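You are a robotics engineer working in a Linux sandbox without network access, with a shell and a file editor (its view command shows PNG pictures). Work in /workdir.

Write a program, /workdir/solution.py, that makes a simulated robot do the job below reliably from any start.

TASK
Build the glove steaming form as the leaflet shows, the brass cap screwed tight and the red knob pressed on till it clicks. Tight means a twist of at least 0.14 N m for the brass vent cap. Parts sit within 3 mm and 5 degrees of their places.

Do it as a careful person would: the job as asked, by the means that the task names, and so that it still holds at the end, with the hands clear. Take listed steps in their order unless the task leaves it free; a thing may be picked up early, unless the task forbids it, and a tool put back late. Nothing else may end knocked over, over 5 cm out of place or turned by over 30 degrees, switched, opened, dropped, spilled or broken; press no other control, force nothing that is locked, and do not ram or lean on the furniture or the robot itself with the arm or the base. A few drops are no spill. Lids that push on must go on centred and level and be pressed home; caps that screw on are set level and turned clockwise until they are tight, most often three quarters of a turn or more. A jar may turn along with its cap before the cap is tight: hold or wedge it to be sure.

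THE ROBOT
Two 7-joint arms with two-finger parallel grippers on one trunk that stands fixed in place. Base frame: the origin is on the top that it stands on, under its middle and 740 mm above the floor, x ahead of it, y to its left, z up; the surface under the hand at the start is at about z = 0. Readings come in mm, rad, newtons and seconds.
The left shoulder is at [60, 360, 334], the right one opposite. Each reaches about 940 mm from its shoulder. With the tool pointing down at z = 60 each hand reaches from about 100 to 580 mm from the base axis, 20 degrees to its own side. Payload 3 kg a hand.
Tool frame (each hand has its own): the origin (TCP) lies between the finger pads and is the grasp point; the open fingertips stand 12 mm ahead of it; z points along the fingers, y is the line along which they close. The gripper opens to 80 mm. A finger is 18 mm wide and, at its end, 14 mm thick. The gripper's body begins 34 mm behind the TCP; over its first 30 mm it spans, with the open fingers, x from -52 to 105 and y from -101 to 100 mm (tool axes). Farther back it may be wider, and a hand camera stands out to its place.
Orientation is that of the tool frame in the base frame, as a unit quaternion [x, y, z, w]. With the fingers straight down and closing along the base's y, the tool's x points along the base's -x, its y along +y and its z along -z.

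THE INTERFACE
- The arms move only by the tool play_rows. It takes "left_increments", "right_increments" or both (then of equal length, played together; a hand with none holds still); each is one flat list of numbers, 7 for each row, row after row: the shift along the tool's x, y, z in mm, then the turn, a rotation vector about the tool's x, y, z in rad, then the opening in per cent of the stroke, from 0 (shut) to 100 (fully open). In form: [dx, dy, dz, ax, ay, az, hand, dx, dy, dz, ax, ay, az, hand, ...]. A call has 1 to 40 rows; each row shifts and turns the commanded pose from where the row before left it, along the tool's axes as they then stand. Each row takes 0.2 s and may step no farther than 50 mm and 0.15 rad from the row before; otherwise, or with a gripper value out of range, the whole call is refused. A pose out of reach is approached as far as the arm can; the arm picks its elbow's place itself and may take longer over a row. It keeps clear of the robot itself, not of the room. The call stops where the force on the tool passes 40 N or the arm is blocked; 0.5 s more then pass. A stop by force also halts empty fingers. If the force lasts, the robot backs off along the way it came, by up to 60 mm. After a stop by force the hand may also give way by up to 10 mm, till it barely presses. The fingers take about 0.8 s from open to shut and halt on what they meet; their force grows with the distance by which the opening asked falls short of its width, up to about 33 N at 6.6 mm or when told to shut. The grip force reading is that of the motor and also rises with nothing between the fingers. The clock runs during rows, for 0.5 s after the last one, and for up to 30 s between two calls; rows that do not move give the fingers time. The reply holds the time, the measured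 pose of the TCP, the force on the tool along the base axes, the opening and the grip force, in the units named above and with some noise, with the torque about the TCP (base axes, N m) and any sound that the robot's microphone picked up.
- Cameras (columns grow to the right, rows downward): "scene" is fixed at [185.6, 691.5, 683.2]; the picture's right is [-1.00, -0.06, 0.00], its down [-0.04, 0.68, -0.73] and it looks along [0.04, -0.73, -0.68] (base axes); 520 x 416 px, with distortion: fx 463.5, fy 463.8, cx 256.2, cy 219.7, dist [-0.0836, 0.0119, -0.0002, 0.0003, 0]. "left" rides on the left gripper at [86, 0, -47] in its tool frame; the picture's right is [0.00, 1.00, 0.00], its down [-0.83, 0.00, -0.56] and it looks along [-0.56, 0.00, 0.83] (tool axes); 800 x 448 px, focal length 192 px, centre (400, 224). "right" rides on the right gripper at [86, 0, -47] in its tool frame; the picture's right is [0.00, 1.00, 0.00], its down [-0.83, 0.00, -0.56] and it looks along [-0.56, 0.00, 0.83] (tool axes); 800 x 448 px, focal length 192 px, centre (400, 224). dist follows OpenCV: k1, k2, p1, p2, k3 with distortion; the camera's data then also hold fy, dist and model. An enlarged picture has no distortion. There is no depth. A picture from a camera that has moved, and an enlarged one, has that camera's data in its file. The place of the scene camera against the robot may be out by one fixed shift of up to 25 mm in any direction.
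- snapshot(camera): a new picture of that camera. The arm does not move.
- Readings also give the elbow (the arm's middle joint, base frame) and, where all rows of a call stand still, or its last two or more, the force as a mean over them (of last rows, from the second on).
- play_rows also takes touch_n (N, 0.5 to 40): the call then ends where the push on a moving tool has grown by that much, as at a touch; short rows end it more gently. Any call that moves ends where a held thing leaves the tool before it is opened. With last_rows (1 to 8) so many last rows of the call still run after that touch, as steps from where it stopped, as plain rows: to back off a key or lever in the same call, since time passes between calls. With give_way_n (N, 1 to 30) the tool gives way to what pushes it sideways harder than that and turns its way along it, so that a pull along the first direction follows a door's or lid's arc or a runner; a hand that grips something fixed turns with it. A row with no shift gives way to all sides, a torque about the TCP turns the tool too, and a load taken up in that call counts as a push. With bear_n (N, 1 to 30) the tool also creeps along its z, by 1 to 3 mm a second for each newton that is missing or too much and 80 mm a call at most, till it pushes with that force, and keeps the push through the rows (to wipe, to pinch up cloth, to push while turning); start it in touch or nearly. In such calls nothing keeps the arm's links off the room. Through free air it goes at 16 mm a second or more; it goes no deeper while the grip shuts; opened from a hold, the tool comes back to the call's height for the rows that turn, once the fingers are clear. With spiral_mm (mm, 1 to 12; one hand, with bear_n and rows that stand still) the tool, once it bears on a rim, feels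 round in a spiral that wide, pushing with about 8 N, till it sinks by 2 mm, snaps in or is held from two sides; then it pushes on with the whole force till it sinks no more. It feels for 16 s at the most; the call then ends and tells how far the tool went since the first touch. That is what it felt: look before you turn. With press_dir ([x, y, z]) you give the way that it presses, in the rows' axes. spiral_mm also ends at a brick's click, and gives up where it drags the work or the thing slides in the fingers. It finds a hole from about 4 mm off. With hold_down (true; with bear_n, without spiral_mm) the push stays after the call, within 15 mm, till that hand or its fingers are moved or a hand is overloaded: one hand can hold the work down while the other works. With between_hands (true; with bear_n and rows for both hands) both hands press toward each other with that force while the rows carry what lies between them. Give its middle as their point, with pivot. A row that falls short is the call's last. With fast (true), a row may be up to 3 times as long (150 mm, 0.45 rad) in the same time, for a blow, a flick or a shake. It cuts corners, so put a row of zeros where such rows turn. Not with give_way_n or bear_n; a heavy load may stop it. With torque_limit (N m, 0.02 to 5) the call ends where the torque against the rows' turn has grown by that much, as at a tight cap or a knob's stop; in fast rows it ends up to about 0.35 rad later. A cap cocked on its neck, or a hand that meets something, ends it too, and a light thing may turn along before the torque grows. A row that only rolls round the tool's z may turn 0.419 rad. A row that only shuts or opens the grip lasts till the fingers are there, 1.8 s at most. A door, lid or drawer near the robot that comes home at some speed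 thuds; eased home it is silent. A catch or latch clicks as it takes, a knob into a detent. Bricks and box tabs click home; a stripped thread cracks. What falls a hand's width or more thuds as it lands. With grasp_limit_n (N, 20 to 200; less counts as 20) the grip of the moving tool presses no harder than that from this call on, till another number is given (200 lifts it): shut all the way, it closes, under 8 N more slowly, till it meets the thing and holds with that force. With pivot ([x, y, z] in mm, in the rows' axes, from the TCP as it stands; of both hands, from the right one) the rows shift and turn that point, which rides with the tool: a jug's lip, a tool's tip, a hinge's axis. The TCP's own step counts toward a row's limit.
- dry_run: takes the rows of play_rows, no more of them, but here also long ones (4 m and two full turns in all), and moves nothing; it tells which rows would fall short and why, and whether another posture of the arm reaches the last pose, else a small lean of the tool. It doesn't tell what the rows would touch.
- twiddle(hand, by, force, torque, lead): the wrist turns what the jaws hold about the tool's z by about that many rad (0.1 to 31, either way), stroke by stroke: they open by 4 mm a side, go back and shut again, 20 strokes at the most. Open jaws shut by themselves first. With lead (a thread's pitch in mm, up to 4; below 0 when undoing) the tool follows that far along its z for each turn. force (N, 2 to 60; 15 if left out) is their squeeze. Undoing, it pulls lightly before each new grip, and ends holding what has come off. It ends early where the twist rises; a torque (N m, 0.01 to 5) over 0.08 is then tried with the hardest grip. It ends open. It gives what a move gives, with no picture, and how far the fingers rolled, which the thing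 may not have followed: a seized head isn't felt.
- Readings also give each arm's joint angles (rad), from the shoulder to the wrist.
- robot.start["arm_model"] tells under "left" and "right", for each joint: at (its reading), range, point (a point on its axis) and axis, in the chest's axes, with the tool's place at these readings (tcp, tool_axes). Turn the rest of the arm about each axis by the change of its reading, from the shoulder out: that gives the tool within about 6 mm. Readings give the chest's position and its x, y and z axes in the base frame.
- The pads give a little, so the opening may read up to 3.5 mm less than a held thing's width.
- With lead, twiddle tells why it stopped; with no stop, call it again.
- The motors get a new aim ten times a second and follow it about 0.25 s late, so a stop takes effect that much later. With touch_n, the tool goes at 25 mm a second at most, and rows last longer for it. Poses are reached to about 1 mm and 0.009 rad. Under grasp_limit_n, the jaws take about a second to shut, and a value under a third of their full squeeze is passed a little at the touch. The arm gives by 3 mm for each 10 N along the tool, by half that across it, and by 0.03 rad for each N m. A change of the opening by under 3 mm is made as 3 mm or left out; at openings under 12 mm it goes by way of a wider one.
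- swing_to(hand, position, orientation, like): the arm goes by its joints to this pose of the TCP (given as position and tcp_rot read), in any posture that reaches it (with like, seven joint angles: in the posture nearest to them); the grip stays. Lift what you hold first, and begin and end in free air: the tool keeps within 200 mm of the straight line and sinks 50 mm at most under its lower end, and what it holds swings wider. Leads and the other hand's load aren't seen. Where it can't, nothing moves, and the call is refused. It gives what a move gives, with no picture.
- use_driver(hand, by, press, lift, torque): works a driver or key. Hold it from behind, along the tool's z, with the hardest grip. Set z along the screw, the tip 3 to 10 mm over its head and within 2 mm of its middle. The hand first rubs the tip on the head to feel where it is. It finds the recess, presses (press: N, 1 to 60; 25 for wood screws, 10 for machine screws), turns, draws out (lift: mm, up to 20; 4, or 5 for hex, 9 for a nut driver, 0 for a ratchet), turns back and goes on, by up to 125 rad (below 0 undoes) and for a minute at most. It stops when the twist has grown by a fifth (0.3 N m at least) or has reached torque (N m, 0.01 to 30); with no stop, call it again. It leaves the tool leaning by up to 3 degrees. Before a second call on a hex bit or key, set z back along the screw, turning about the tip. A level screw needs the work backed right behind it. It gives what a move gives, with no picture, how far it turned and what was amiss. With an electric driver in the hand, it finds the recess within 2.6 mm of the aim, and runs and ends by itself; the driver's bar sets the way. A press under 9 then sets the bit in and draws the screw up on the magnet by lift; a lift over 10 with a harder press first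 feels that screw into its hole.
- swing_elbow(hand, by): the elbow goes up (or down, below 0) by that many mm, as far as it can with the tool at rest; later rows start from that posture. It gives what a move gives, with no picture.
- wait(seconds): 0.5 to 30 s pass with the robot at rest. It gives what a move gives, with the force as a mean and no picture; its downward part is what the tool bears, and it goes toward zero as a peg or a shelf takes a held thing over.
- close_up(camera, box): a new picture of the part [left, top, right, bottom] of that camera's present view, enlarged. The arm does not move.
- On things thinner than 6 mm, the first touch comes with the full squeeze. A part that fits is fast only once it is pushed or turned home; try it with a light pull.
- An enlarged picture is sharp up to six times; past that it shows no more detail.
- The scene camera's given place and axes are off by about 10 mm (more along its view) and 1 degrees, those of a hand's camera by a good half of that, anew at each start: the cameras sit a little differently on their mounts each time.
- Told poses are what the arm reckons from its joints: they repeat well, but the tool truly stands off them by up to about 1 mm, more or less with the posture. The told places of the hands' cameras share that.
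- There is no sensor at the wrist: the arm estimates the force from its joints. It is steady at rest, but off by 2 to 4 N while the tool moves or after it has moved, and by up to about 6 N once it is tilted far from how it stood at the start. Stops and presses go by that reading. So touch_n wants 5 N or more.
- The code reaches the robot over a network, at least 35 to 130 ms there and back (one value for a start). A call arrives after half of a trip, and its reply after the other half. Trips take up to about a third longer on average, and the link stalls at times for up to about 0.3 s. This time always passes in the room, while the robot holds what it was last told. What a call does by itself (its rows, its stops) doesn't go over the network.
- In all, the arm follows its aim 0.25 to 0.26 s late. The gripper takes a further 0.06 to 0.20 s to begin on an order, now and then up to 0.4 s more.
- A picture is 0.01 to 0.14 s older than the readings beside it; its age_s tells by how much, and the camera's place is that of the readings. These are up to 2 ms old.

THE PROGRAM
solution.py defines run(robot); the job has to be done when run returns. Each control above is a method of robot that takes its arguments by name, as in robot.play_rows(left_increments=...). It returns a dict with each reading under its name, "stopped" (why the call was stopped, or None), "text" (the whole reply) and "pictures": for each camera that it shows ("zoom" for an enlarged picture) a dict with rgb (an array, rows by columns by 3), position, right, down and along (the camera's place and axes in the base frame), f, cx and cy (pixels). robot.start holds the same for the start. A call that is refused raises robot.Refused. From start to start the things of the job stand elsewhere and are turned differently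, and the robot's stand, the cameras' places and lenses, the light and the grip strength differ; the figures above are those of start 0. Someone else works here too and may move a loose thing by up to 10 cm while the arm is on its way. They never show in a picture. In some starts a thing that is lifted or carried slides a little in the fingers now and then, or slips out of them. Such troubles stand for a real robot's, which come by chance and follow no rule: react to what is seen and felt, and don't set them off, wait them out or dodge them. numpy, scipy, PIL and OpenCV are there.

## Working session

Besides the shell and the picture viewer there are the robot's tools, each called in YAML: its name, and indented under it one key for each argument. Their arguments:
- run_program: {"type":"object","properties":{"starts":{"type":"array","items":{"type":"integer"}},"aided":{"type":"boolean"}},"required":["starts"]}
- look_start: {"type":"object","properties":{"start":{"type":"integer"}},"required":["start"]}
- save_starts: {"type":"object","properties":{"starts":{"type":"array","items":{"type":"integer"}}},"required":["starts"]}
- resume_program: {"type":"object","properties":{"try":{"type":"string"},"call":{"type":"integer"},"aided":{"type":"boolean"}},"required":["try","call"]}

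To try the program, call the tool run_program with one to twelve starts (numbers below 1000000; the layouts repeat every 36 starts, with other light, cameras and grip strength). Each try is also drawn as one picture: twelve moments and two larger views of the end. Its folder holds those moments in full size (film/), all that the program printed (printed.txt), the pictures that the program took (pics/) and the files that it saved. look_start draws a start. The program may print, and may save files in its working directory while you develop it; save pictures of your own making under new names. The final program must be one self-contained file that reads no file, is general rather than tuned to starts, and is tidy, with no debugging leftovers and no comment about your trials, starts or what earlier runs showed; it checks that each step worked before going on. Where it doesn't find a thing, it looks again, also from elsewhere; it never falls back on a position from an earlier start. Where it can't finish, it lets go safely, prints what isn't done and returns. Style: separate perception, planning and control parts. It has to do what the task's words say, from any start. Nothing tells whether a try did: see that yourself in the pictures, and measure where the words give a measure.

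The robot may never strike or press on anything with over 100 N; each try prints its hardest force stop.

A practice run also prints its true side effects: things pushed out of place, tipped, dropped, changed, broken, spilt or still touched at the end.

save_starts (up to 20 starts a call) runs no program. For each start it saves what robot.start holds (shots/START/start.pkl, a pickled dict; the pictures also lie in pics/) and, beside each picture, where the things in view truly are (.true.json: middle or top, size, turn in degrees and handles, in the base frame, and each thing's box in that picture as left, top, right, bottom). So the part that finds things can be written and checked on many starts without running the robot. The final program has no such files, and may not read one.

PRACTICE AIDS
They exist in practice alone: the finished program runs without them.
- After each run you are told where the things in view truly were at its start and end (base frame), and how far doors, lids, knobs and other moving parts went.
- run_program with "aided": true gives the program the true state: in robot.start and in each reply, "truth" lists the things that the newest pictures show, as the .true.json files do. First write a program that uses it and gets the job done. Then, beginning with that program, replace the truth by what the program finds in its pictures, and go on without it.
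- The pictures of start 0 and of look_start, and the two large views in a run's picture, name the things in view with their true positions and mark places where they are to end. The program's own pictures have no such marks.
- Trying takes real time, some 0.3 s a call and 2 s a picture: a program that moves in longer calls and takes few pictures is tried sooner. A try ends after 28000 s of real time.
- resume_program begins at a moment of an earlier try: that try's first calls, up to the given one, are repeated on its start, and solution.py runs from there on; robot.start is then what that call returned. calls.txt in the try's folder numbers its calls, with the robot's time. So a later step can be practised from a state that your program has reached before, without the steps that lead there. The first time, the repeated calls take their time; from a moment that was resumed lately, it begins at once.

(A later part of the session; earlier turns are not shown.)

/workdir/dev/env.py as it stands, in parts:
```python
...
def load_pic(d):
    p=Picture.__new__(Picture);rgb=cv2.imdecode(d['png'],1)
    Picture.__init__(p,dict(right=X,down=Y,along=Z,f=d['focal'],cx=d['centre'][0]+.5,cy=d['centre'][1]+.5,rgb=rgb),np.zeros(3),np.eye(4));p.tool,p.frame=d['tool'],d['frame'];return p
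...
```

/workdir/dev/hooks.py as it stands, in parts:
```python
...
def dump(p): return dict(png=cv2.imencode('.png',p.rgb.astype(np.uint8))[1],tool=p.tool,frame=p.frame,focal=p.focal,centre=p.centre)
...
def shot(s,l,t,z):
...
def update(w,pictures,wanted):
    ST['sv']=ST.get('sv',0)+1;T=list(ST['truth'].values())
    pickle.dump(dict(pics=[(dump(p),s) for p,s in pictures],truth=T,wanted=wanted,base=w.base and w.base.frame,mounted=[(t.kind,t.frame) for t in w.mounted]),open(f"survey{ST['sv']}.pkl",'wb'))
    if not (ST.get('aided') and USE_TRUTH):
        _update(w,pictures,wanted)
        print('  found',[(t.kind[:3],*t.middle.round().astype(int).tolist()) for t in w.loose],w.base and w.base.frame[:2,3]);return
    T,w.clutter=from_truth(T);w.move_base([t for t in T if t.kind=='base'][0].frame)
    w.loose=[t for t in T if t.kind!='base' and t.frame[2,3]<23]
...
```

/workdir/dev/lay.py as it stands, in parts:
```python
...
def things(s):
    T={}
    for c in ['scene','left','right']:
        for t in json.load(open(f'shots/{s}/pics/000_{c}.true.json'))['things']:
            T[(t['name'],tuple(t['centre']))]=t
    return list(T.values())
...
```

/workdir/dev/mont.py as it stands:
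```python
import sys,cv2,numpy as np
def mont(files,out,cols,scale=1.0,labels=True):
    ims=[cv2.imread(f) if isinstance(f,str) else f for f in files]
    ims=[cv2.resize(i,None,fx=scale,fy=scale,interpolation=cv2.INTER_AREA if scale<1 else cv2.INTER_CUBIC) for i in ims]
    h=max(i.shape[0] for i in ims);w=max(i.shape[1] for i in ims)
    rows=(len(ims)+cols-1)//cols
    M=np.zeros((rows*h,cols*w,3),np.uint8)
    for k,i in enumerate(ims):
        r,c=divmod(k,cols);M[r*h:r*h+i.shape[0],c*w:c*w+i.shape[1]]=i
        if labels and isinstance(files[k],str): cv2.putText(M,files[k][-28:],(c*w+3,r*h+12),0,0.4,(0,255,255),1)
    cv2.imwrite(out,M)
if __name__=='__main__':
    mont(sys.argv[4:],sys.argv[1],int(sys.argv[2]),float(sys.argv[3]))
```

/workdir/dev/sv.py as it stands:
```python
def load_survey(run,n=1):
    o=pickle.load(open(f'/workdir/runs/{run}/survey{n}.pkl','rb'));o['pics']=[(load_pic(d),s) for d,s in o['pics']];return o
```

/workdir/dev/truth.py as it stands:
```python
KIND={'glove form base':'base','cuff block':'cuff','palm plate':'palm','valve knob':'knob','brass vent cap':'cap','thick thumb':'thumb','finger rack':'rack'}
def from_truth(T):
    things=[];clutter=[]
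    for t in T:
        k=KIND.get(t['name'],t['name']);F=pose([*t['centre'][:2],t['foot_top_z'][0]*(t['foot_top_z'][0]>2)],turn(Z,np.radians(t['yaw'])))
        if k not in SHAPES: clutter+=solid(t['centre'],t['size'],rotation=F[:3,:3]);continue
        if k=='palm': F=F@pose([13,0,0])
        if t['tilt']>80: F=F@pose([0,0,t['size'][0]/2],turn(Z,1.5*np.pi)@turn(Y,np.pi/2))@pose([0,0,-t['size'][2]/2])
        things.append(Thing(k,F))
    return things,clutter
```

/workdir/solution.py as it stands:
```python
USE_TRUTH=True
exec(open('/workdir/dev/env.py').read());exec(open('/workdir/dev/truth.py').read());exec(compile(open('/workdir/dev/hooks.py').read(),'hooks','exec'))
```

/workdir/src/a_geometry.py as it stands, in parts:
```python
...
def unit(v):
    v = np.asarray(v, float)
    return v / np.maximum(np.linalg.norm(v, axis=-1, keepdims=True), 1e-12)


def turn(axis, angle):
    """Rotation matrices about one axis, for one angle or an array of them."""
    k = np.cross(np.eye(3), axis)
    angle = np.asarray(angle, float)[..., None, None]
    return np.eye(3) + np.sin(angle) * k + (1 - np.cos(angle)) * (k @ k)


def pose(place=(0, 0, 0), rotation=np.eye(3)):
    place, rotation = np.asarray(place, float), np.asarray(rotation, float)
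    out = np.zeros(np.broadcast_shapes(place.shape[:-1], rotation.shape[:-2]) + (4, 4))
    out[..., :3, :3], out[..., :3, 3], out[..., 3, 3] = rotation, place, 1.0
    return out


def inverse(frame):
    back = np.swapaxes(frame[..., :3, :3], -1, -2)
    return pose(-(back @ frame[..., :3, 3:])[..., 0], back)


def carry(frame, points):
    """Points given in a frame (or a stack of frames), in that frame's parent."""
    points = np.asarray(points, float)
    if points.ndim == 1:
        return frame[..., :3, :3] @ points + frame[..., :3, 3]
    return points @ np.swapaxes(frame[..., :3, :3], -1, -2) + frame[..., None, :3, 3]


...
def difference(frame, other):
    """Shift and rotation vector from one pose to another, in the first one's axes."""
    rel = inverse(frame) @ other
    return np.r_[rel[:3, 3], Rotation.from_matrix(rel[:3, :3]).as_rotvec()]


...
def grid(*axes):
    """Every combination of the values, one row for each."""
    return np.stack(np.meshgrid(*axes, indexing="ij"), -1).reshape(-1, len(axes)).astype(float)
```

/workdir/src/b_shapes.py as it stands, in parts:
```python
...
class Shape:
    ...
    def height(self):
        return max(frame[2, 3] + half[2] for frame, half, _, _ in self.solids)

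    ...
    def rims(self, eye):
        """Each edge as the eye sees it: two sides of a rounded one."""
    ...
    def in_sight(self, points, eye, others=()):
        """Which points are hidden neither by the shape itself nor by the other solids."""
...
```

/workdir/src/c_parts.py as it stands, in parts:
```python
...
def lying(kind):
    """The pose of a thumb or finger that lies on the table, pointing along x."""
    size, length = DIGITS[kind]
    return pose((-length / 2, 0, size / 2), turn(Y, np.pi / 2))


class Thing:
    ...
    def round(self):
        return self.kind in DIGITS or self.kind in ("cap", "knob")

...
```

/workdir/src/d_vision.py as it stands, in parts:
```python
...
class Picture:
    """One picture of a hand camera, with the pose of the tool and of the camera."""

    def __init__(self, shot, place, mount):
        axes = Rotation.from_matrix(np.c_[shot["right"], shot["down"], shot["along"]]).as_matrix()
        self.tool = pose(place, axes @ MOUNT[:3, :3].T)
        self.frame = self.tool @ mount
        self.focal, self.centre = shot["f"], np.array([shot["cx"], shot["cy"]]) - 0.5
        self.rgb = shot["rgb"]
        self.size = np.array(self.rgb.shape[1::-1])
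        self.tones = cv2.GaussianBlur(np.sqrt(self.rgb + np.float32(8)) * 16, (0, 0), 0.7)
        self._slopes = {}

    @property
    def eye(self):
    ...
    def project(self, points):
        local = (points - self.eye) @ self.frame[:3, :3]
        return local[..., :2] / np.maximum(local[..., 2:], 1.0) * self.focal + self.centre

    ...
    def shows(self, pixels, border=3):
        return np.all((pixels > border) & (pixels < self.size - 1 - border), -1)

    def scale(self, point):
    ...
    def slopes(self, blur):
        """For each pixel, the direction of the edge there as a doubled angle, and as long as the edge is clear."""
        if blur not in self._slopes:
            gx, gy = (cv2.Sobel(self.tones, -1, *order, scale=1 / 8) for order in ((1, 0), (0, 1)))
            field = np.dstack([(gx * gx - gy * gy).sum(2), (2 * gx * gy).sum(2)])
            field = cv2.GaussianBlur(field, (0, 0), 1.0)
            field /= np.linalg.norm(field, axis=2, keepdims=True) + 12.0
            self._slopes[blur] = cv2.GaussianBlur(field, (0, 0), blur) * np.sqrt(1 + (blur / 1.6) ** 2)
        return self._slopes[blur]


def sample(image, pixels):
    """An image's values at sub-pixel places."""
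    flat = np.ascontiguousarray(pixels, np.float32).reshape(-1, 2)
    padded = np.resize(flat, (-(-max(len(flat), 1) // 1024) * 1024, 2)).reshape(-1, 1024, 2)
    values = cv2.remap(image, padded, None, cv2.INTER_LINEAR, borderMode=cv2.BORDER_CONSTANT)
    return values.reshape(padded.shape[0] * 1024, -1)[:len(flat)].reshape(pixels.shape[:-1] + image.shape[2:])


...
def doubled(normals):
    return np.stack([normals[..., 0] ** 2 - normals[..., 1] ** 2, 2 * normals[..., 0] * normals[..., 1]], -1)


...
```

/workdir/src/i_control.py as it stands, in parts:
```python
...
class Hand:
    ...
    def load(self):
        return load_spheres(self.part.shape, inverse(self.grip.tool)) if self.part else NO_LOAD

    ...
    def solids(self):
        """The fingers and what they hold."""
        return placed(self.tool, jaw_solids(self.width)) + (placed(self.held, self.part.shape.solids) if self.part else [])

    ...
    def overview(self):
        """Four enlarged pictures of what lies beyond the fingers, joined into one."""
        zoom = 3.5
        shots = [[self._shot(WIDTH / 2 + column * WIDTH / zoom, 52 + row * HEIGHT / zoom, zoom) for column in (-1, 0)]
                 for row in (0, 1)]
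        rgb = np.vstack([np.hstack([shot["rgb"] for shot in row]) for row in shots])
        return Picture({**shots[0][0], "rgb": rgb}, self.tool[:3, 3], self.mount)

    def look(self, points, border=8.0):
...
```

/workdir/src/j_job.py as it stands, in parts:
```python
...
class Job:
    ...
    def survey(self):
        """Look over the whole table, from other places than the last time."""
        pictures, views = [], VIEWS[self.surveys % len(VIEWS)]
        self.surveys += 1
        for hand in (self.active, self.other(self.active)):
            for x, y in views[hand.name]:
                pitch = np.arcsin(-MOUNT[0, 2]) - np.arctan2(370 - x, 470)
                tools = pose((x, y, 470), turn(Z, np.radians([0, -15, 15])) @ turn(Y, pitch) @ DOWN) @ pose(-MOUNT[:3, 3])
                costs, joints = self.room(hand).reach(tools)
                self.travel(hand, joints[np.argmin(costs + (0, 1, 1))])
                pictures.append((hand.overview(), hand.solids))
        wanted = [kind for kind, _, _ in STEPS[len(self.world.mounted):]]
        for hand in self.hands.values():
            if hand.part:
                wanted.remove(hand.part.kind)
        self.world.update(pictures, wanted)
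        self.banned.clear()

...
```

View /workdir/dev/m1.png

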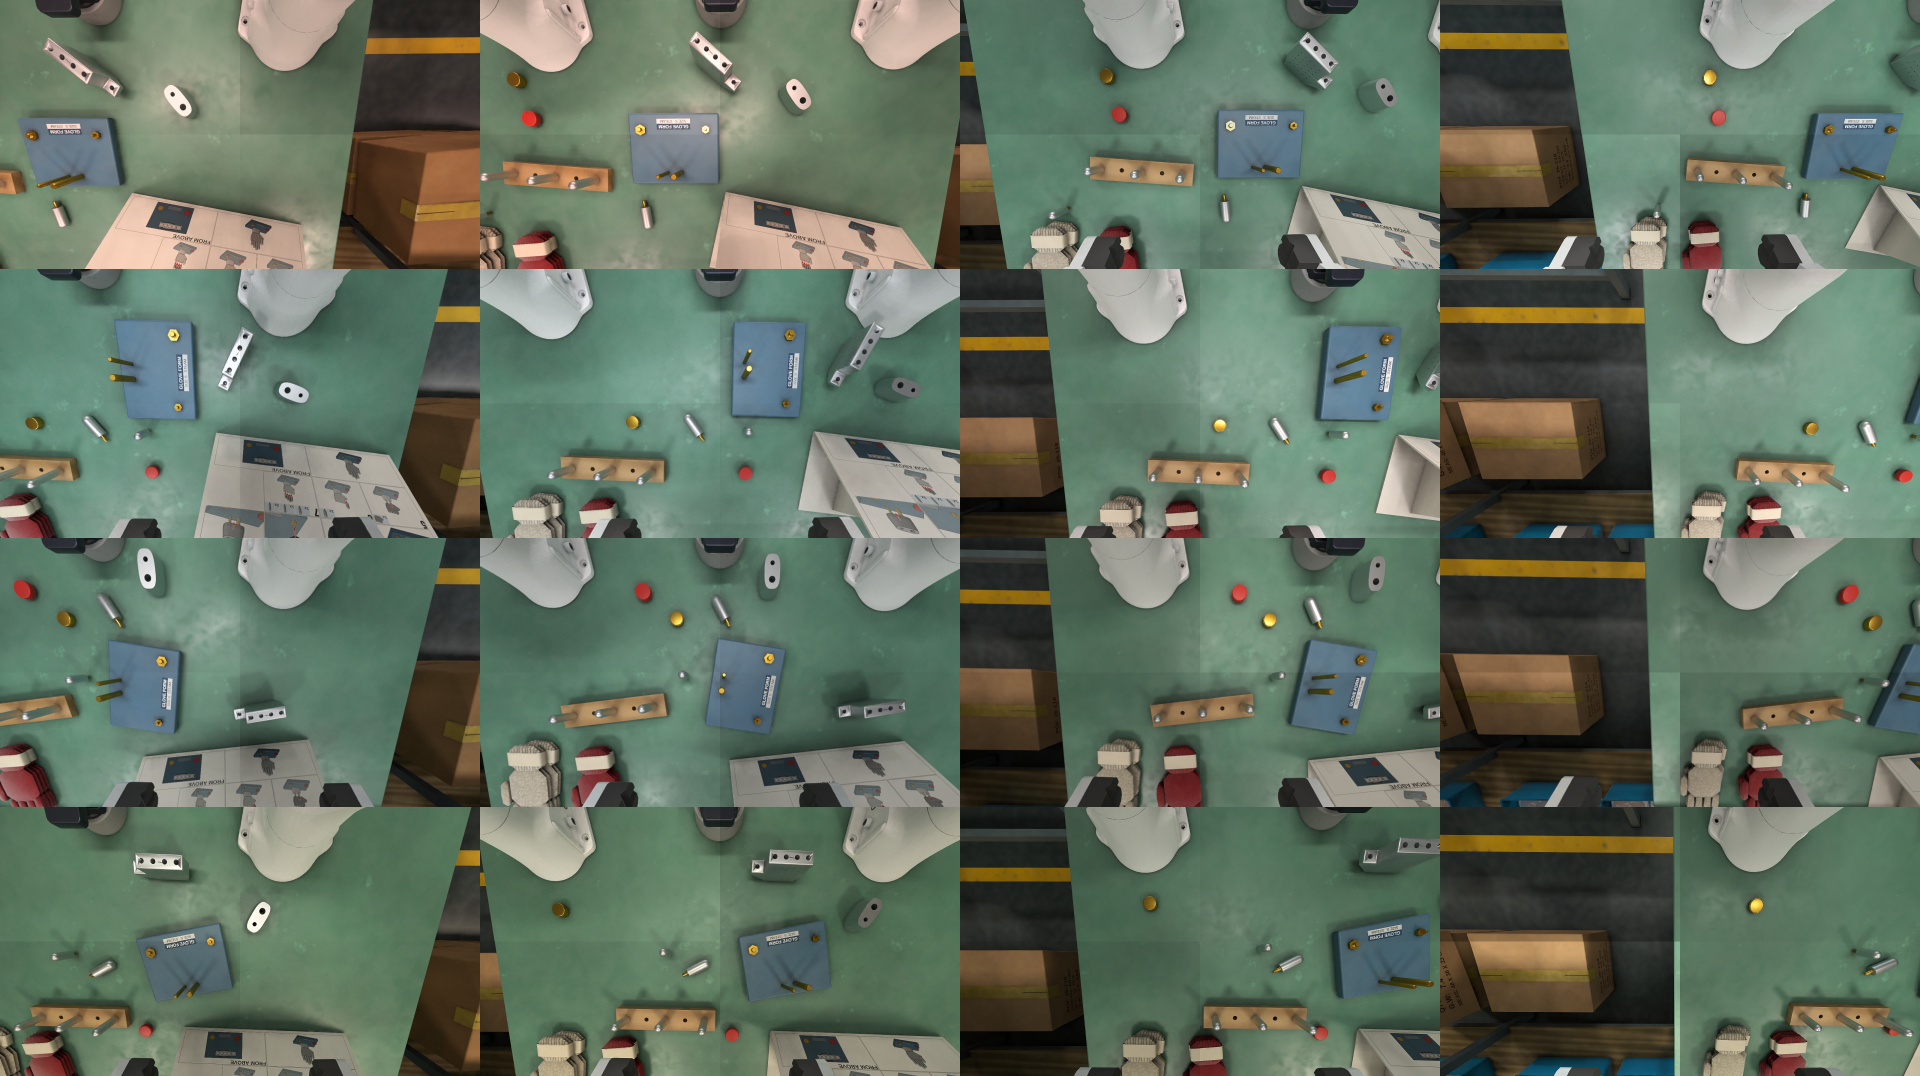

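View /workdir/dev/m.png

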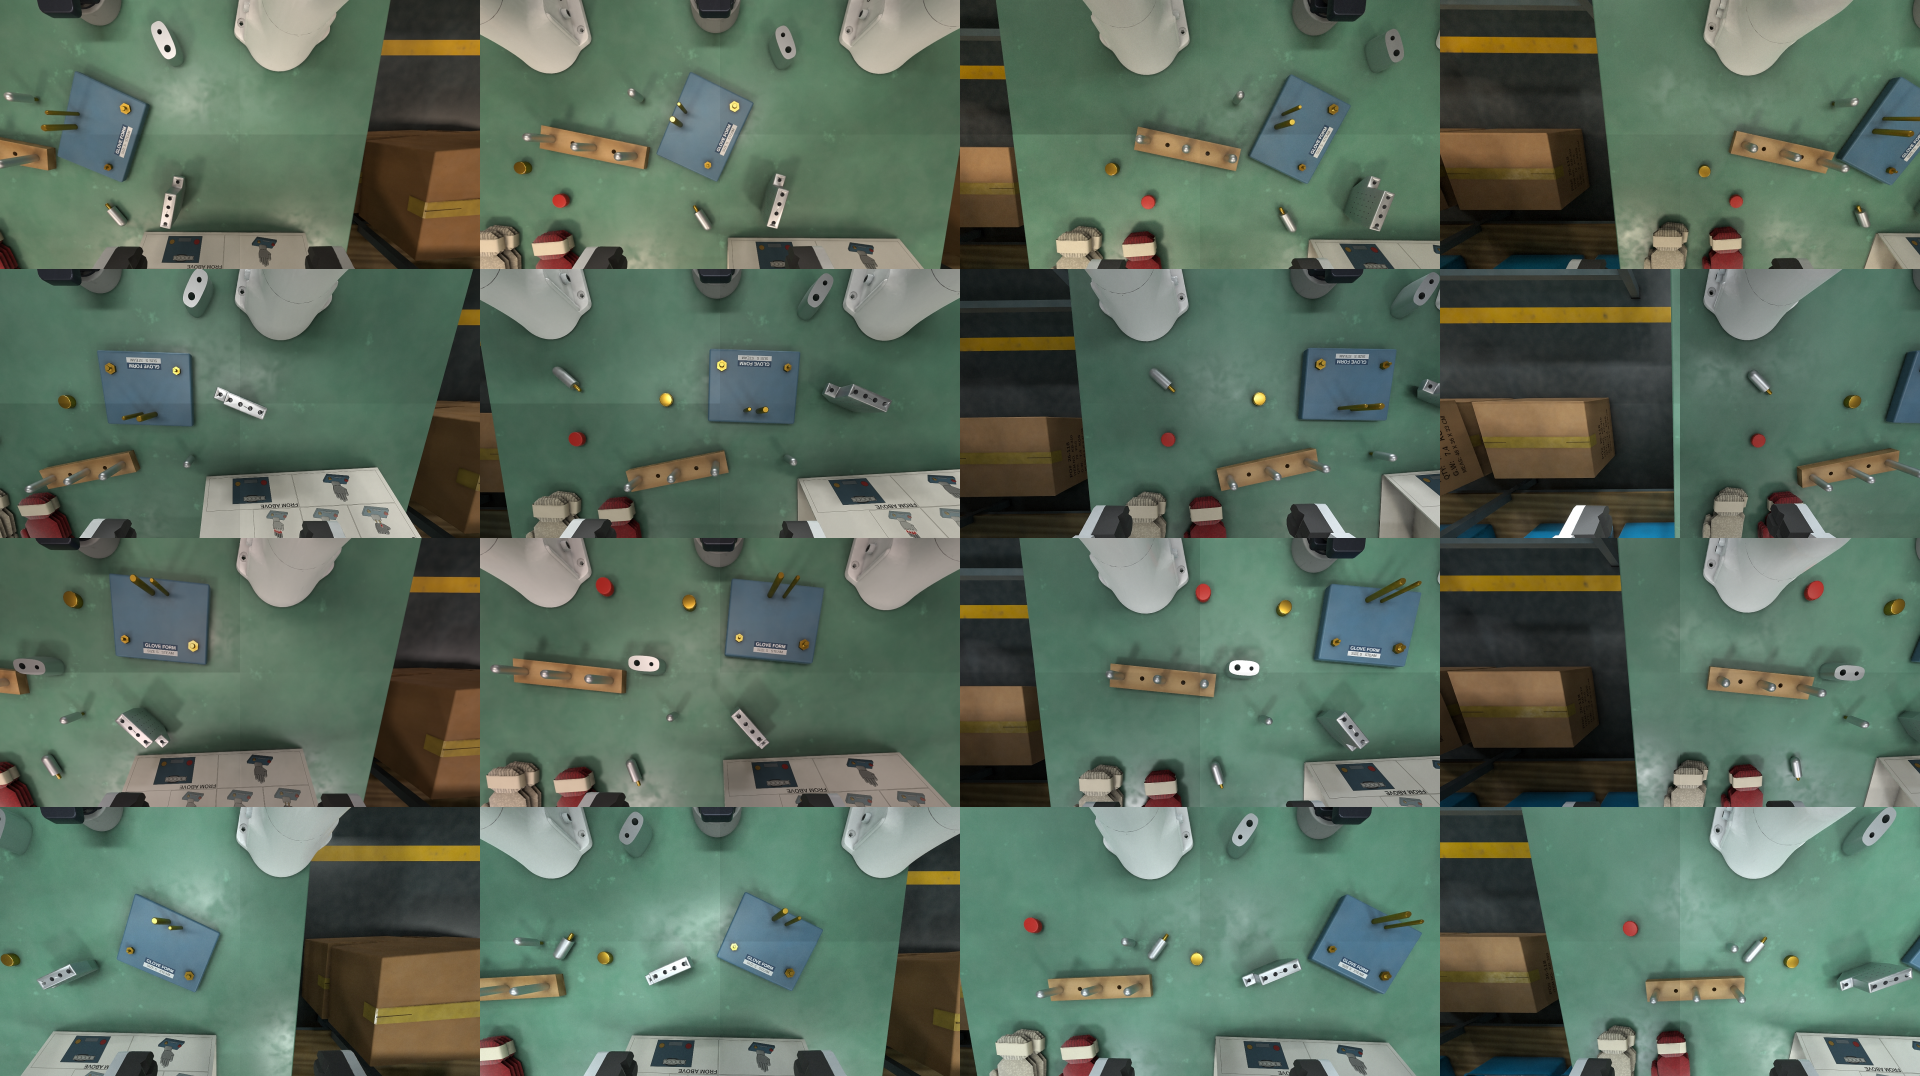

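```bash
cd /workdir; export OMP_NUM_THREADS=1 OPENBLAS_NUM_THREADS=1; cat dev/lay.py; cat > dev/t_rng.py <<'E'
exec(open('/workdir/dev/env.py').read());exec(open('/workdir/dev/lay.py').read())
from collections import defaultdict
D=defaultdict(list)
for s in range(36):
    T=things(s)
    T=T.values() if isinstance(T,dict) else T
    for t in T: D[t['name']].append([*t['centre'],t['yaw'],t['tilt'],*t['size']])
for k,v in D.items():
    v=np.array(v);print(k,len(v),v.min(0).round(),v.max(0).round())
E
python dev/t_rng.py
cat > dev/t_g.py <<'E'
exec(open('/workdir/dev/env.py').read());exec(open('/workdir/dev/sv.py').read())
rows=[]
for r in sys.argv[1:]:
    o=load_survey(r,1)
    P=sorted([p for p,s in o['pics']],key=lambda p:p.eye[1])[::-1]
    row=[]
    for p in P:
        a=np.log(cv2.resize(p.rgb,(480,269),interpolation=cv2.INTER_AREA)+8.)
        g=a[...,1]-(a[...,0]+a[...,2])/2;h=a[...,0]-a[...,2]
        m=g>np.percentile(g,60);g0,h0=np.median(g[m]),np.median(h[m]);print(f'{g0:.2f} {h0:.2f}',end=' | ')
        d=np.hypot(np.minimum(g-g0,0),np.maximum(abs(h-h0)-.0,0)*.5)
        row.append(cv2.applyColorMap(np.clip(d/g0*255*.8,0,255).astype(np.uint8),cv2.COLORMAP_JET))
    print();rows.append(np.hstack(row))
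cv2.imwrite('dev/m.png',np.vstack(rows))
E
python dev/t_g.py 024_start0 024_start3 024_start9
```

```text
import json,pickle,cv2,numpy as np,sys
sys.path.insert(0,'dev')
from mont import mont
def things(s):
    T={}
    for c in ['scene','left','right']:
        for t in json.load(open(f'shots/{s}/pics/000_{c}.true.json'))['things']:
            T[(t['name'],tuple(t['centre']))]=t
    return list(T.values())
if __name__=='__main__':
  ims=[]
  for s in range(40):
    im=np.full((300,480,3),255,np.uint8)
    def P(x,y): return (int(240-y*0.32),int(270-x*0.32))
    for y in (360,-360): cv2.circle(im,P(60,y),int(90*.32),(128,128,128),1)
    cv2.circle(im,P(0,0),4,(0,0,0),1)
    col={'glove form base':(255,0,0),'cuff block':(0,128,0),'palm plate':(128,0,128),'valve knob':(0,0,255),'brass vent cap':(0,180,220),'thick thumb':(128,128,0),'short finger':(0,0,0)}
    for t in things(s):
        a=np.radians(t['yaw']);w,h=t['size'][:2]
        if t['tilt']: w=t['size'][2]
        R=np.array([[np.cos(a),-np.sin(a)],[np.sin(a),np.cos(a)]])
        pts=[P(*(R@np.array(q)*1+t['centre'][:2])) for q in [(w/2,h/2),(w/2,-h/2),(-w/2,-h/2),(-w/2,h/2)]]
        cv2.polylines(im,[np.array(pts)],True,col.get(t['name'],(150,150,150)),1)
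        if t['name']=='glove form base': cv2.line(im,P(*t['centre'][:2]),P(*(R@[0,60]+t['centre'][:2])),(255,0,0))
    d=pickle.load(open(f'shots/{s}/start.pkl','rb'))
    for h in('left','right'): cv2.drawMarker(im,P(*d[h+'_position'][:2]),(0,0,255),0,8)
    cv2.putText(im,str(s),(3,14),0,0.5,(0,0,0));cv2.rectangle(im,(0,0),(479,299),(0,0,0))
    ims.append(im)
  mont(ims[:20],'dev/l1.png',4);mont(ims[20:],'dev/l2.png',4)
glove form base 36 [ 127. -181.   49. -178.    0.  190.  150.   97.] [417. 303.  49. 179.   0. 190. 150.  97.]
cuff block 36 [  53. -164.   23. -179.    0.   68.   38.   45.] [420. 379.  23. 180.   0.  68.  38.  45.]
palm plate 36 [ 109. -105.   41. -152.    0.  107.   24.   82.] [442. 377.  41. 179.   0. 107.  24.  82.]
medium finger 71 [ 211. -566.   46. -108.    0.   17.   17.   80.] [441. -89.  46. -62.   0.  17.  17.  80.]
long finger 35 [ 247. -386.   53. -108.    0.   17.   17.   94.] [442.  -1.  53. -62.   0.  17.  17.  94.]
short finger 34 [  78. -615.   31. -177.    0.   17.   17.   63.] [535. 162.  31. 174.   0.  17.  17.  63.]
thick thumb 36 [  58. -451.   11. -176.   90.   22.   22.   70.] [528.   5.  11. 169.  90.  22.  22.  70.]
valve knob 35 [  81. -620.    9. -157.    0.   32.   32.   18.] [480. 178.   9. 168.   0.  32.  32.  18.]
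brass vent cap 33 [  77. -443.    8. -176.    0.   28.   28.   16.] [502. 142.   8. 156.   0.  28.  28.  16.]
banded glove pair 140 [ 527. -685.   10.  -97.    0.   90.  205.   20.] [ 591. -229.   30.  -84.    0.   90.  205.   20.]
leaflet 36 [ 444.   -2.  133. -102.    0.  420.  193.  265.] [606. 441. 133. -71.   0. 420. 193. 265.]
finger rack 33 [ 229. -476.   11. -108.    0.  230.   50.   22.] [441. -89.  11. -62.   0. 230.  50.  22.]
0.17 0.06 | 0.19 0.05 | 0.24 -0.15 | 0.21 -0.12 | 
0.23 -0.16 | 0.24 -0.16 | 0.23 -0.10 | 0.22 -0.08 | 
0.25 -0.19 | 0.26 -0.21 | 0.26 -0.23 | 0.25 -0.21 | 
```

View /workdir/dev/m.png

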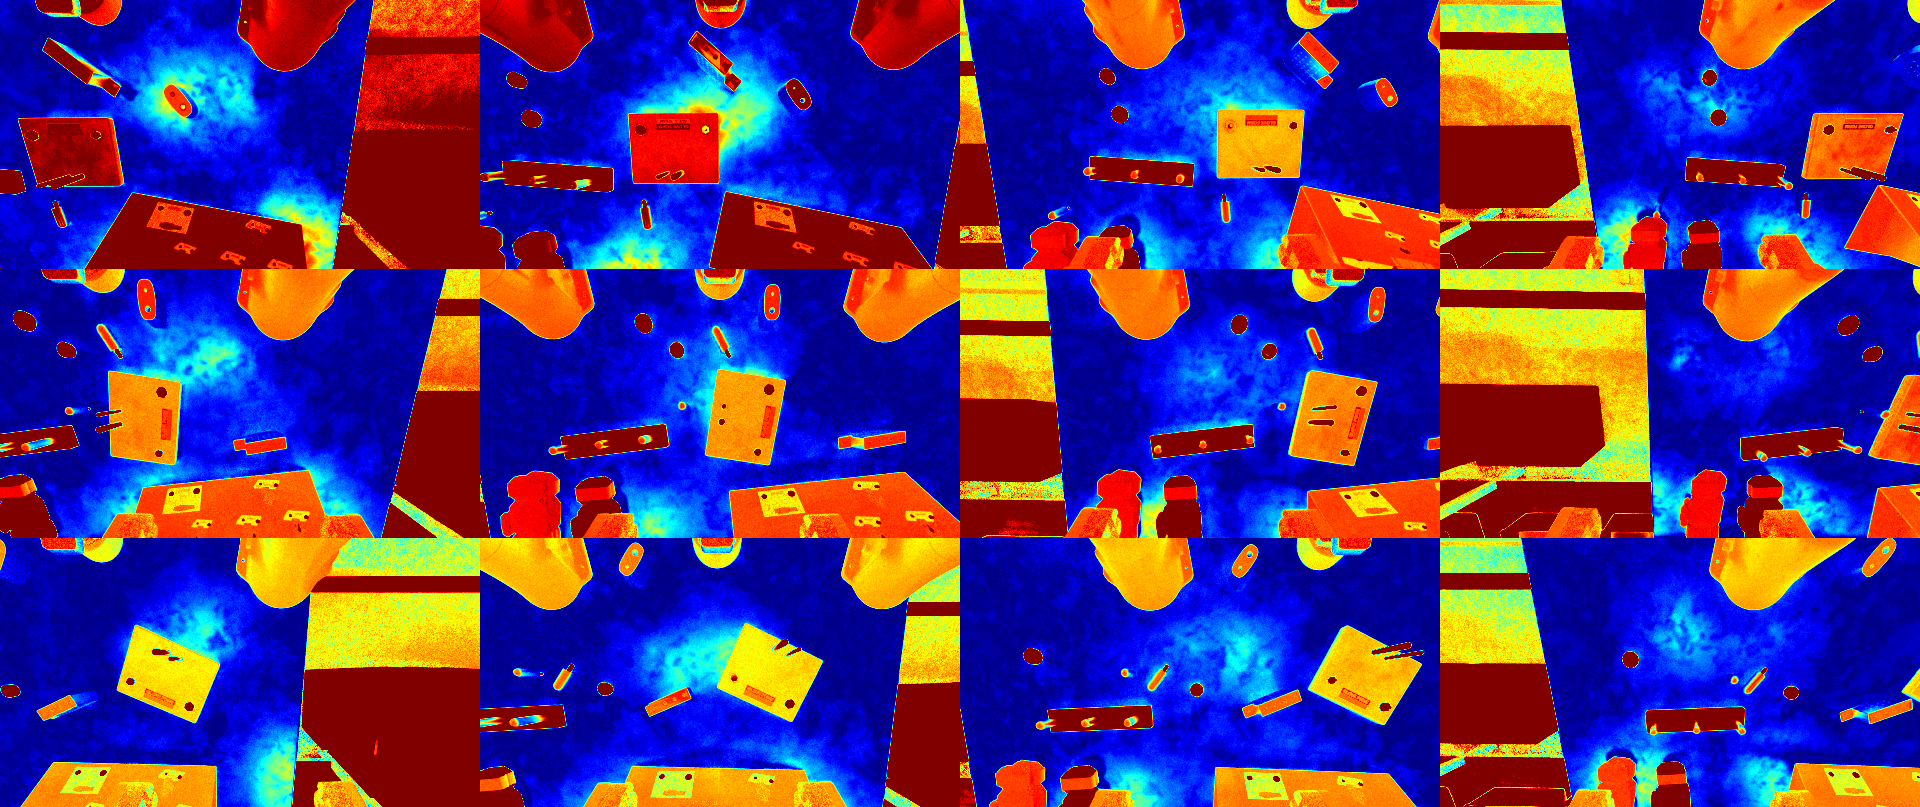

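```bash
cd /workdir; export OMP_NUM_THREADS=1 OPENBLAS_NUM_THREADS=1; python - <<'E'
p='src/d_vision.py';s=open(p).read()
s=s.replace('''            gx, gy = (cv2.Sobel(self.tones, -1, *order, scale=1 / 8) for order in ((1, 0), (0, 1)))
            field = np.dstack([(gx * gx - gy * gy).sum(2), (2 * gx * gy).sum(2)])
            field = cv2.GaussianBlur(field, (0, 0), 1.0)
            field /= np.linalg.norm(field, axis=2, keepdims=True) + 12.0
            self._slopes[blur] = cv2.GaussianBlur(field, (0, 0), blur) * np.sqrt(1 + (blur / 1.6) ** 2)
        return self._slopes[blur]

''','''            self._slopes[blur] = cv2.GaussianBlur(edge_field(self.tones, 1.0, 12.0), (0, 0), blur) * np.hypot(1, blur / 1.6)
        return self._slopes[blur]

    def cover(self, solids):
        """Which pixels show these solids."""
        mask = np.zeros(self.size[::-1], np.uint8)
        for frame, half, _, _ in solids:
            corners = carry(frame, grid(*zip(-half, half)))
            if np.all((corners - self.eye) @ self.frame[:3, 2] > 1):
                cv2.fillConvexPoly(mask, cv2.convexHull(self.project(corners).astype(np.int32)), 1)
        return mask > 0


def edge_field(image, blur, faint):
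    """For each pixel, the direction of the edge there as a doubled angle, and as long as the edge is clear."""
    gx, gy = (cv2.Sobel(image, -1, *order, scale=1 / 8) for order in ((1, 0), (0, 1)))
    field = cv2.GaussianBlur(np.dstack([(gx * gx - gy * gy).sum(2), (2 * gx * gy).sum(2)]), (0, 0), blur)
    return field / (np.linalg.norm(field, axis=2, keepdims=True) + np.float32(faint))

''').replace('''        """For each pixel, the direction of the edge there as a doubled angle, and as long as the edge is clear."""
        if blur''','''        """The picture's edge field, spread over so many pixels."""
        if blur''')
s=s.replace('''    def __init__(self, shot, place, mount):
''','''    def __init__(self, shot, place, mount, near=()):
''').replace('''        self._slopes = {}

    @property''','''        self._slopes, self.blocked = {}, self.cover(near)

    @property''').replace('''        return np.all((pixels > border) & (pixels < self.size - 1 - border), -1)
''','''        """Which pixels lie in the picture, and not on what is right before the lens."""
        inside = np.all((pixels > border) & (pixels < self.size - 1 - border), -1)
        inside[inside] = ~self.blocked[tuple(pixels[inside].astype(int).T[::-1])]
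        return inside
''')
open(p,'w').write(s)

p='src/i_control.py';s=open(p).read()
s=s.replace('''        rgb = np.vstack([np.hstack([shot["rgb"] for shot in row]) for row in shots])
        return Picture({**shots[0][0], "rgb": rgb}, self.tool[:3, 3], self.mount)
''','''        rgb = join(*(join(left["rgb"], right["rgb"], 1) for left, right in shots), 0)
        return Picture({**shots[0][0], "rgb": rgb}, self.tool[:3, 3], self.mount, self.solids)
''')
open(p,'w').write(s)
p='src/d_vision.py';s=open(p).read()
s=s.replace('''def sample(image, pixels):''','''def join(first, second, axis):
    """Two pictures side by side, evened out in brightness along their seam."""
    ends = first.take([-2, -1], axis).mean(axis) + 1, second.take([0, 1], axis).mean(axis) + 1
    gain = np.sqrt(np.median(ends[1] / ends[0], axis=0))
    return np.concatenate([first * gain, second / gain], axis).clip(0, 255).astype(np.uint8)


def sample(image, pixels):''')
open(p,'w').write(s)
p='src/j_job.py';s=open(p).read()
s=s.replace("pictures.append((hand.overview(), hand.solids))","pictures.append(hand.overview())")
open(p,'w').write(s)
E
cat > dev/sv.py <<'E'
def load_survey(run,n=1):
    o=pickle.load(open(f'/workdir/runs/{run}/survey{n}.pkl','rb'));P=[]
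    for d,s in o['pics']:
        if s is not None:
            a=cv2.imdecode(d['png'],1);d['png']=cv2.imencode('.png',join(join(a[:448,:800],a[:448,800:],1),join(a[448:,:800],a[448:,800:],1),0))[1]
        p=load_pic(d)
        p.blocked=p.cover(s) if s is not None else cv2.imdecode(d['blocked'],0)>0
        P.append(p)
    o['pics']=P;return o
E
python - <<'E'
p='/workdir/dev/hooks.py';s=open(p).read()
s=s.replace("pics=[(dump(p),s) for p,s in pictures]","pics=[({**dump(p),'blocked':cv2.imencode('.png',p.blocked.astype(np.uint8))[1]},None) for p in pictures]")
open(p,'w').write(s)
E
cat > src/e_world.py <<'E'


# =============================================================================
# Perception: what is where on the table
# =============================================================================

CELL, CORNER, MAP_SIZE = 2.0, np.array([-20.0, -860.0]), (340, 800)        # the map of the table, in cells along x and y
UPRIGHT = np.eye(4)


def to_table(cells):
    return CORNER + CELL * np.asarray(cells, float)


class Survey:
    """Pictures of the whole table, laid onto level planes to search for things of a known shape."""

    def __init__(self, pictures):
        self.pictures, self._fields = pictures, {}
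        self.hues = [self._hues(picture) for picture in pictures]
        self.bare = np.max([self._from_above(picture, self._bare(hues) & ~picture.blocked, 0.0)
                            for picture, hues in zip(pictures, self.hues)], 0)
        self.top = np.zeros_like(self.bare)
        wide = cv2.morphologyEx(self.bare, cv2.MORPH_OPEN, np.ones((25, 25), np.uint8))
        if wide.any():
            cv2.fillConvexPoly(self.top, cv2.convexHull(cv2.findNonZero(wide)), 1)

    @staticmethod
    def _hues(picture):
        """How green, how warm and how light each pixel is."""
        red, green, blue = cv2.split(np.log(cv2.GaussianBlur(picture.rgb.astype(np.float32), (0, 0), 1.2) + 8))
        return np.dstack([green - (red + blue) / 2, (red - blue) / 2, green / 5])

    @staticmethod
    def _bare(hues):
        """Which pixels have the table's colour."""
        some = hues[::8, ::8].reshape(-1, 3)
        some = some[np.abs(some[:, 1]) < 0.25]
        green, warm, _ = np.median(some[some[:, 0] > np.percentile(some[:, 0], 60)], 0)
        return np.hypot(np.minimum(hues[..., 0] - green, 0), hues[..., 1] - warm) < 0.45 * green

    @staticmethod
    def _from_above(picture, image, height):
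        """What goes with a picture's pixels, laid onto the map at a height."""
        cells = grid((100, 200), (300, 500))
        pixels = picture.project(np.c_[to_table(cells), np.full(4, height)])
        warp = cv2.getPerspectiveTransform(cells.astype(np.float32), pixels.astype(np.float32))
        return cv2.warpPerspective(image.astype(np.uint8) if image.dtype == bool else image, warp, MAP_SIZE,
                                   flags=cv2.INTER_LINEAR | cv2.WARP_INVERSE_MAP)

    def field(self, height):
        """The edges at a height, as the pictures agree on them."""
        if height not in self._fields:
            total, views = 0.0, 0.5
            for picture, hues in zip(self.pictures, self.hues):
                seen = cv2.erode(self._from_above(picture, ~picture.blocked, height), np.ones((7, 7), np.uint8))[..., None]
                total, views = total + seen * edge_field(self._from_above(picture, hues, height), 0.5, 4e-4), views + seen
            self._fields[height] = (total / views).astype(np.float32)
        return self._fields[height]

    def guesses(self, shape, height, turns, free, count):
        """The poses on the table at which a shape's outline at one height shows best."""
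        eye = np.array([0, 0, 1e4])
        points, tangents = shape.rims(eye)
        keep = (np.abs(points[:, 2] - height) < 5) & (np.abs(tangents[:, 2]) < 0.3) & shape.in_sight(points, eye)
        points, normals = points[keep], unit(np.cross(tangents[keep], Z))
        span = np.linalg.norm(points[:, :2], axis=1).max()
        coarse = int(span / 60) + 1
        cell, half = CELL * coarse, int(span / CELL / coarse) + 2
        field = cv2.GaussianBlur(self.field(height), (0, 0), 0.7 * coarse)[::coarse, ::coarse] * coarse
        best, angles = np.zeros(field.shape[:2], np.float32), np.zeros(field.shape[:2])
        for angle in turns:
            columns, rows = np.round((points @ turn(Z, angle).T)[:, :2] / cell).astype(int).T + half
            kernel = np.zeros((2 * half + 1, 2 * half + 1, 2), np.float32)
            np.add.at(kernel, (rows, columns), doubled(normals @ turn(Z, angle).T) / len(points))
            score = sum(cv2.filter2D(field[..., k], -1, kernel[..., k], borderType=cv2.BORDER_CONSTANT) for k in (0, 1))
            angles[score > best] = angle
            best = np.maximum(best, score)
        best *= free[::coarse, ::coarse]
        found = []
        for _ in range(count):
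            _, score, _, spot = cv2.minMaxLoc(best)
            cv2.circle(best, spot, int(0.5 * span / cell) + 2, 0, -1)
            found.append((score, pose((*to_table(np.multiply(spot, coarse)), 0), turn(Z, angles[spot[::-1]]))))
        return found
E
cat > dev/t_gs.py <<'E'
exec(open('/workdir/dev/env.py').read());exec(open('/workdir/dev/sv.py').read());exec(open('/workdir/dev/truth.py').read())
r=np.radians
for run in sys.argv[1:]:
    o=load_survey(run,1);t=time.time();S=Survey(o['pics']);T,_=from_truth(o['truth']);print(run,round(time.time()-t,1),end=': ')
    for kind,rest,h,turns in [('base',UPRIGHT,22,r(np.arange(0,180,4))),('rack',UPRIGHT,22,r(np.arange(0,180,3))),('leaflet',UPRIGHT,0,r(np.arange(-135,-44,1.5))),('cuff',UPRIGHT,45,r(np.arange(0,180,10))),('palm',UPRIGHT,82,r(np.arange(0,180,6))),('cap',UPRIGHT,15,[0]),('knob',UPRIGHT,17,[0]),('short finger',UPRIGHT,54.5,[0]),('thumb',lying('thumb'),11,r(np.arange(0,360,10)))]:
        G=S.guesses(SHAPES[kind].at(rest),h,turns,S.top,4)
        tr=[x for x in T if x.kind==kind]
        if not tr: print(kind,'?',end=' | ');continue
        d=[np.linalg.norm((g@rest)[:2,3]-tr[0].frame[:2,3]) for s,g in G];k=int(np.argmin(d))
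        print(f"{kind[:4]} #{k} {d[k]:.0f}mm {G[k][0]:.2f}/{G[1 if k==0 else 0][0]:.2f}",end=' | ')
    print(round(time.time()-t,1))
E
python dev/t_gs.py 022_start2 023_start5 024_start{0,1,3,4,6,7,8,9}
```

```text
022_start2 0.1: base #0 2mm 0.74/0.22 | rack #0 3mm 0.80/0.35 | leaf #0 37mm 1.62/1.19 | cuff #0 1mm 0.58/0.28 | palm #0 1mm 0.54/0.19 | cap #1 2mm 0.72/0.72 | knob #0 2mm 0.81/0.71 | shor #0 1mm 0.46/0.40 | thum #0 2mm 0.62/0.47 | 3.5
023_start5 0.1: base #0 1mm 0.44/0.31 | rack #0 1mm 0.84/0.39 | leaf #0 7mm 1.88/1.34 | cuff #0 1mm 0.63/0.27 | palm #0 1mm 0.54/0.17 | cap #0 0mm 0.78/0.75 | knob #0 1mm 0.80/0.72 | shor #0 1mm 0.53/0.46 | thum #0 2mm 0.65/0.51 | 3.5
024_start0 0.1: base #0 1mm 0.51/0.26 | rack #0 2mm 0.82/0.40 | leaf #0 9mm 1.87/1.58 | cuff #0 1mm 0.61/0.26 | palm #0 2mm 0.52/0.21 | cap #0 0mm 0.78/0.72 | knob #0 1mm 0.80/0.72 | shor #0 1mm 0.53/0.39 | thum #0 1mm 0.58/0.52 | 3.4
024_start1 0.1: base #0 3mm 0.68/0.36 | rack #0 3mm 0.72/0.39 | leaf #0 7mm 1.65/1.23 | cuff #0 5mm 0.64/0.28 | palm #0 3mm 0.46/0.21 | cap #0 3mm 0.70/0.60 | knob #0 3mm 0.72/0.71 | shor #0 4mm 0.43/0.37 | thum #0 6mm 0.56/0.56 | 3.1
024_start3 0.1: base #0 4mm 0.74/0.31 | rack #0 6mm 0.69/0.43 | leaf #0 14mm 1.78/1.37 | cuff #0 4mm 0.47/0.30 | palm #0 3mm 0.48/0.22 | cap #0 3mm 0.70/0.62 | knob #0 3mm 0.77/0.72 | shor #2 174mm 0.36/0.42 | thum #0 3mm 0.58/0.53 | 3.1
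024_start4 0.1: base #0 3mm 0.48/0.33 | rack #0 1mm 0.75/0.41 | leaf #0 15mm 1.83/1.47 | cuff #0 1mm 0.63/0.28 | palm #0 1mm 0.54/0.19 | cap #0 1mm 0.78/0.49 | knob #1 3mm 0.59/0.73 | shor #0 1mm 0.49/0.41 | thum #0 2mm 0.62/0.55 | 2.9
024_start6 0.1: base #0 2mm 0.82/0.21 | rack #0 1mm 0.77/0.42 | leaf #0 2mm 1.80/1.28 | cuff #0 2mm 0.63/0.27 | palm #0 3mm 0.49/0.21 | cap #0 1mm 0.75/0.71 | knob #0 2mm 0.80/0.71 | shor #0 2mm 0.50/0.41 | thum #0 2mm 0.56/0.48 | 2.9
024_start7 0.1: base #0 2mm 0.60/0.26 | rack #0 1mm 0.73/0.40 | leaf #0 4mm 1.65/1.23 | cuff #0 3mm 0.63/0.28 | palm #0 3mm 0.49/0.20 | cap #0 1mm 0.79/0.73 | knob #0 1mm 0.81/0.75 | shor #0 3mm 0.48/0.44 | thum #0 2mm 0.64/0.51 | 2.9
024_start8 0.1: base #0 2mm 0.81/0.22 | rack #0 1mm 0.78/0.44 | leaf #0 9mm 1.88/1.38 | cuff #0 1mm 0.67/0.27 | palm #0 1mm 0.52/0.20 | cap #0 1mm 0.79/0.71 | knob #0 0mm 0.79/0.71 | shor #0 1mm 0.46/0.32 | thum #0 4mm 0.55/0.50 | 3.1
024_start9 0.1: base #0 3mm 0.79/0.26 | rack #0 5mm 0.76/0.40 | leaf #0 4mm 1.73/1.31 | cuff #0 6mm 0.38/0.30 | palm #0 2mm 0.43/0.23 | cap #0 4mm 0.75/0.65 | knob #0 6mm 0.75/0.70 | shor #0 3mm 0.44/0.41 | thum #0 3mm 0.58/0.50 | 3.1/workdir/src/b_shapes.py:108: RuntimeWarning: divide by zero encountered in divide
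  lean = np.minimum(radii / np.linalg.norm(across, axis=1, keepdims=True), 0.9)
```

```bash
cd /workdir; export OMP_NUM_THREADS=1 OPENBLAS_NUM_THREADS=1; grep -h calibrate runs/024_start{0,1,3,9}/log.txt | cut -d' ' -f4-; cat > dev/t_cal2.py <<'E'
exec(open('/workdir/dev/env.py').read());exec(open('/workdir/dev/sv.py').read());exec(open('/workdir/dev/truth.py').read())
for run in sys.argv[1:]:
    o=load_survey(run,1);T,_=from_truth(o['truth']);print(run)
    sh=None
    for t in T:
        if t.kind=='leaflet': continue
        s=t.shape.at(t.frame);sh=s if sh is None else sh+s
    for p in o['pics']:
        loc=sh.at(inverse(p.frame))
        f=fit(loc,p.frame,[p],(.3,.3,.3,.02,.02,.02),(12,8,5,3,2,2))
        g=fit(loc,f.frame,[p],(5,5,5,.02,.02,.02),(3,2,2),prior=p.frame)
        print('  ',p.eye.round(),difference(p.frame,f.frame)[3:]*57.3,round(f.share,2),difference(p.frame,g.frame)*[1,1,1,57.3,57.3,57.3],round(g.share,2))
E
python dev/t_cal2.py 024_start{0,1,3,9}
```

```text
calibrate True [ 1.72 -6.11 10.07 -0.04 -0.51  0.15]
calibrate True [-2.74  5.26 -4.8  -0.25  1.12  0.28]
calibrate True [-2.07  2.24  3.23  0.18  0.06  0.48]
calibrate True [ 0.95 -2.12  0.17  0.29  0.08  0.04]
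calibrate True [ 0.69  3.81 -0.54  0.65 -0.07 -0.15]
calibrate True [-2.84  4.96 -3.44  0.41  1.17 -0.78]
calibrate True [ 1.43  2.07 -3.19 -0.07  0.46  0.19]
calibrate True [-5.83 -1.46 -4.43  0.27 -0.3  -0.29]
024_start0
   [227. 272. 459.] [ 0.07 -0.04 -0.06] 0.86 [-0.71 -1.39 -1.38 -0.11  0.08 -0.04] 0.86
   [295.   1. 458.] [0.06 0.02 0.01] 0.87 [-0.84 -0.61  0.11  0.01  0.06  0.01] 0.87
   [ 304. -243.  475.] [ 0.07  0.16 -0.16] 0.86 [-0.78  0.02  0.14  0.07  0.21 -0.16] 0.86
   [ 223. -503.  476.] [ 0.12  0.24 -0.1 ] 0.84 [-0.77  1.58  0.69  0.29  0.31 -0.11] 0.83
024_start1
   [233. 268. 467.] [ 0.47 -0.29  0.07] 0.81 [-0.4  -1.56 -1.28  0.28 -0.19  0.08] 0.82
   [303.  -3. 467.] [ 0.49 -0.28  0.08] 0.78 [ 0.41  0.7  -0.53  0.56 -0.31  0.08] 0.78
   [ 298. -239.  469.] [ 0.03  0.31 -0.08] 0.86 [-0.56  1.45 -0.81  0.16  0.3  -0.1 ] 0.85
   [ 218. -500.  470.] [0.03 0.24 0.03] 0.84 [-1.01  3.43 -1.49  0.41  0.24 -0.01] 0.89
024_start3
   [232. 271. 471.] [ 0.33 -0.24  0.06] 0.78 [ 0.45 -0.43 -1.1   0.25 -0.22  0.05] 0.8
   [304.  -0. 471.] [ 0.25 -0.29  0.08] 0.86 [ 1.26  0.08 -0.43  0.25 -0.4   0.06] 0.86
   [ 304. -242.  474.] [ 0.18  0.6  -0.44] 0.81 [-1.67 -0.66 -0.62  0.08  0.71 -0.43] 0.79
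   [ 223. -503.  474.] [ 0.09  0.65 -0.4 ] 0.8 [-3.6   0.5   1.43  0.09  1.   -0.42] 0.82
024_start9
   [231. 272. 474.] [ 0.1   0.05 -0.02] 0.9 [-0.01 -0.14 -1.97  0.04  0.16  0.02] 0.9
   [302.   1. 473.] [0.19 0.09 0.02] 0.86 [-1.7   0.71 -0.64  0.19  0.25  0.06] 0.87
   [ 297. -246.  474.] [0.66 0.13 0.01] 0.87 [-0.72  0.23 -1.83  0.64  0.16  0.02] 0.86
   [ 217. -505.  474.] [0.57 0.4  0.23] 0.85 [ 0.5  -0.39 -2.68  0.48  0.24  0.22] 0.84
```

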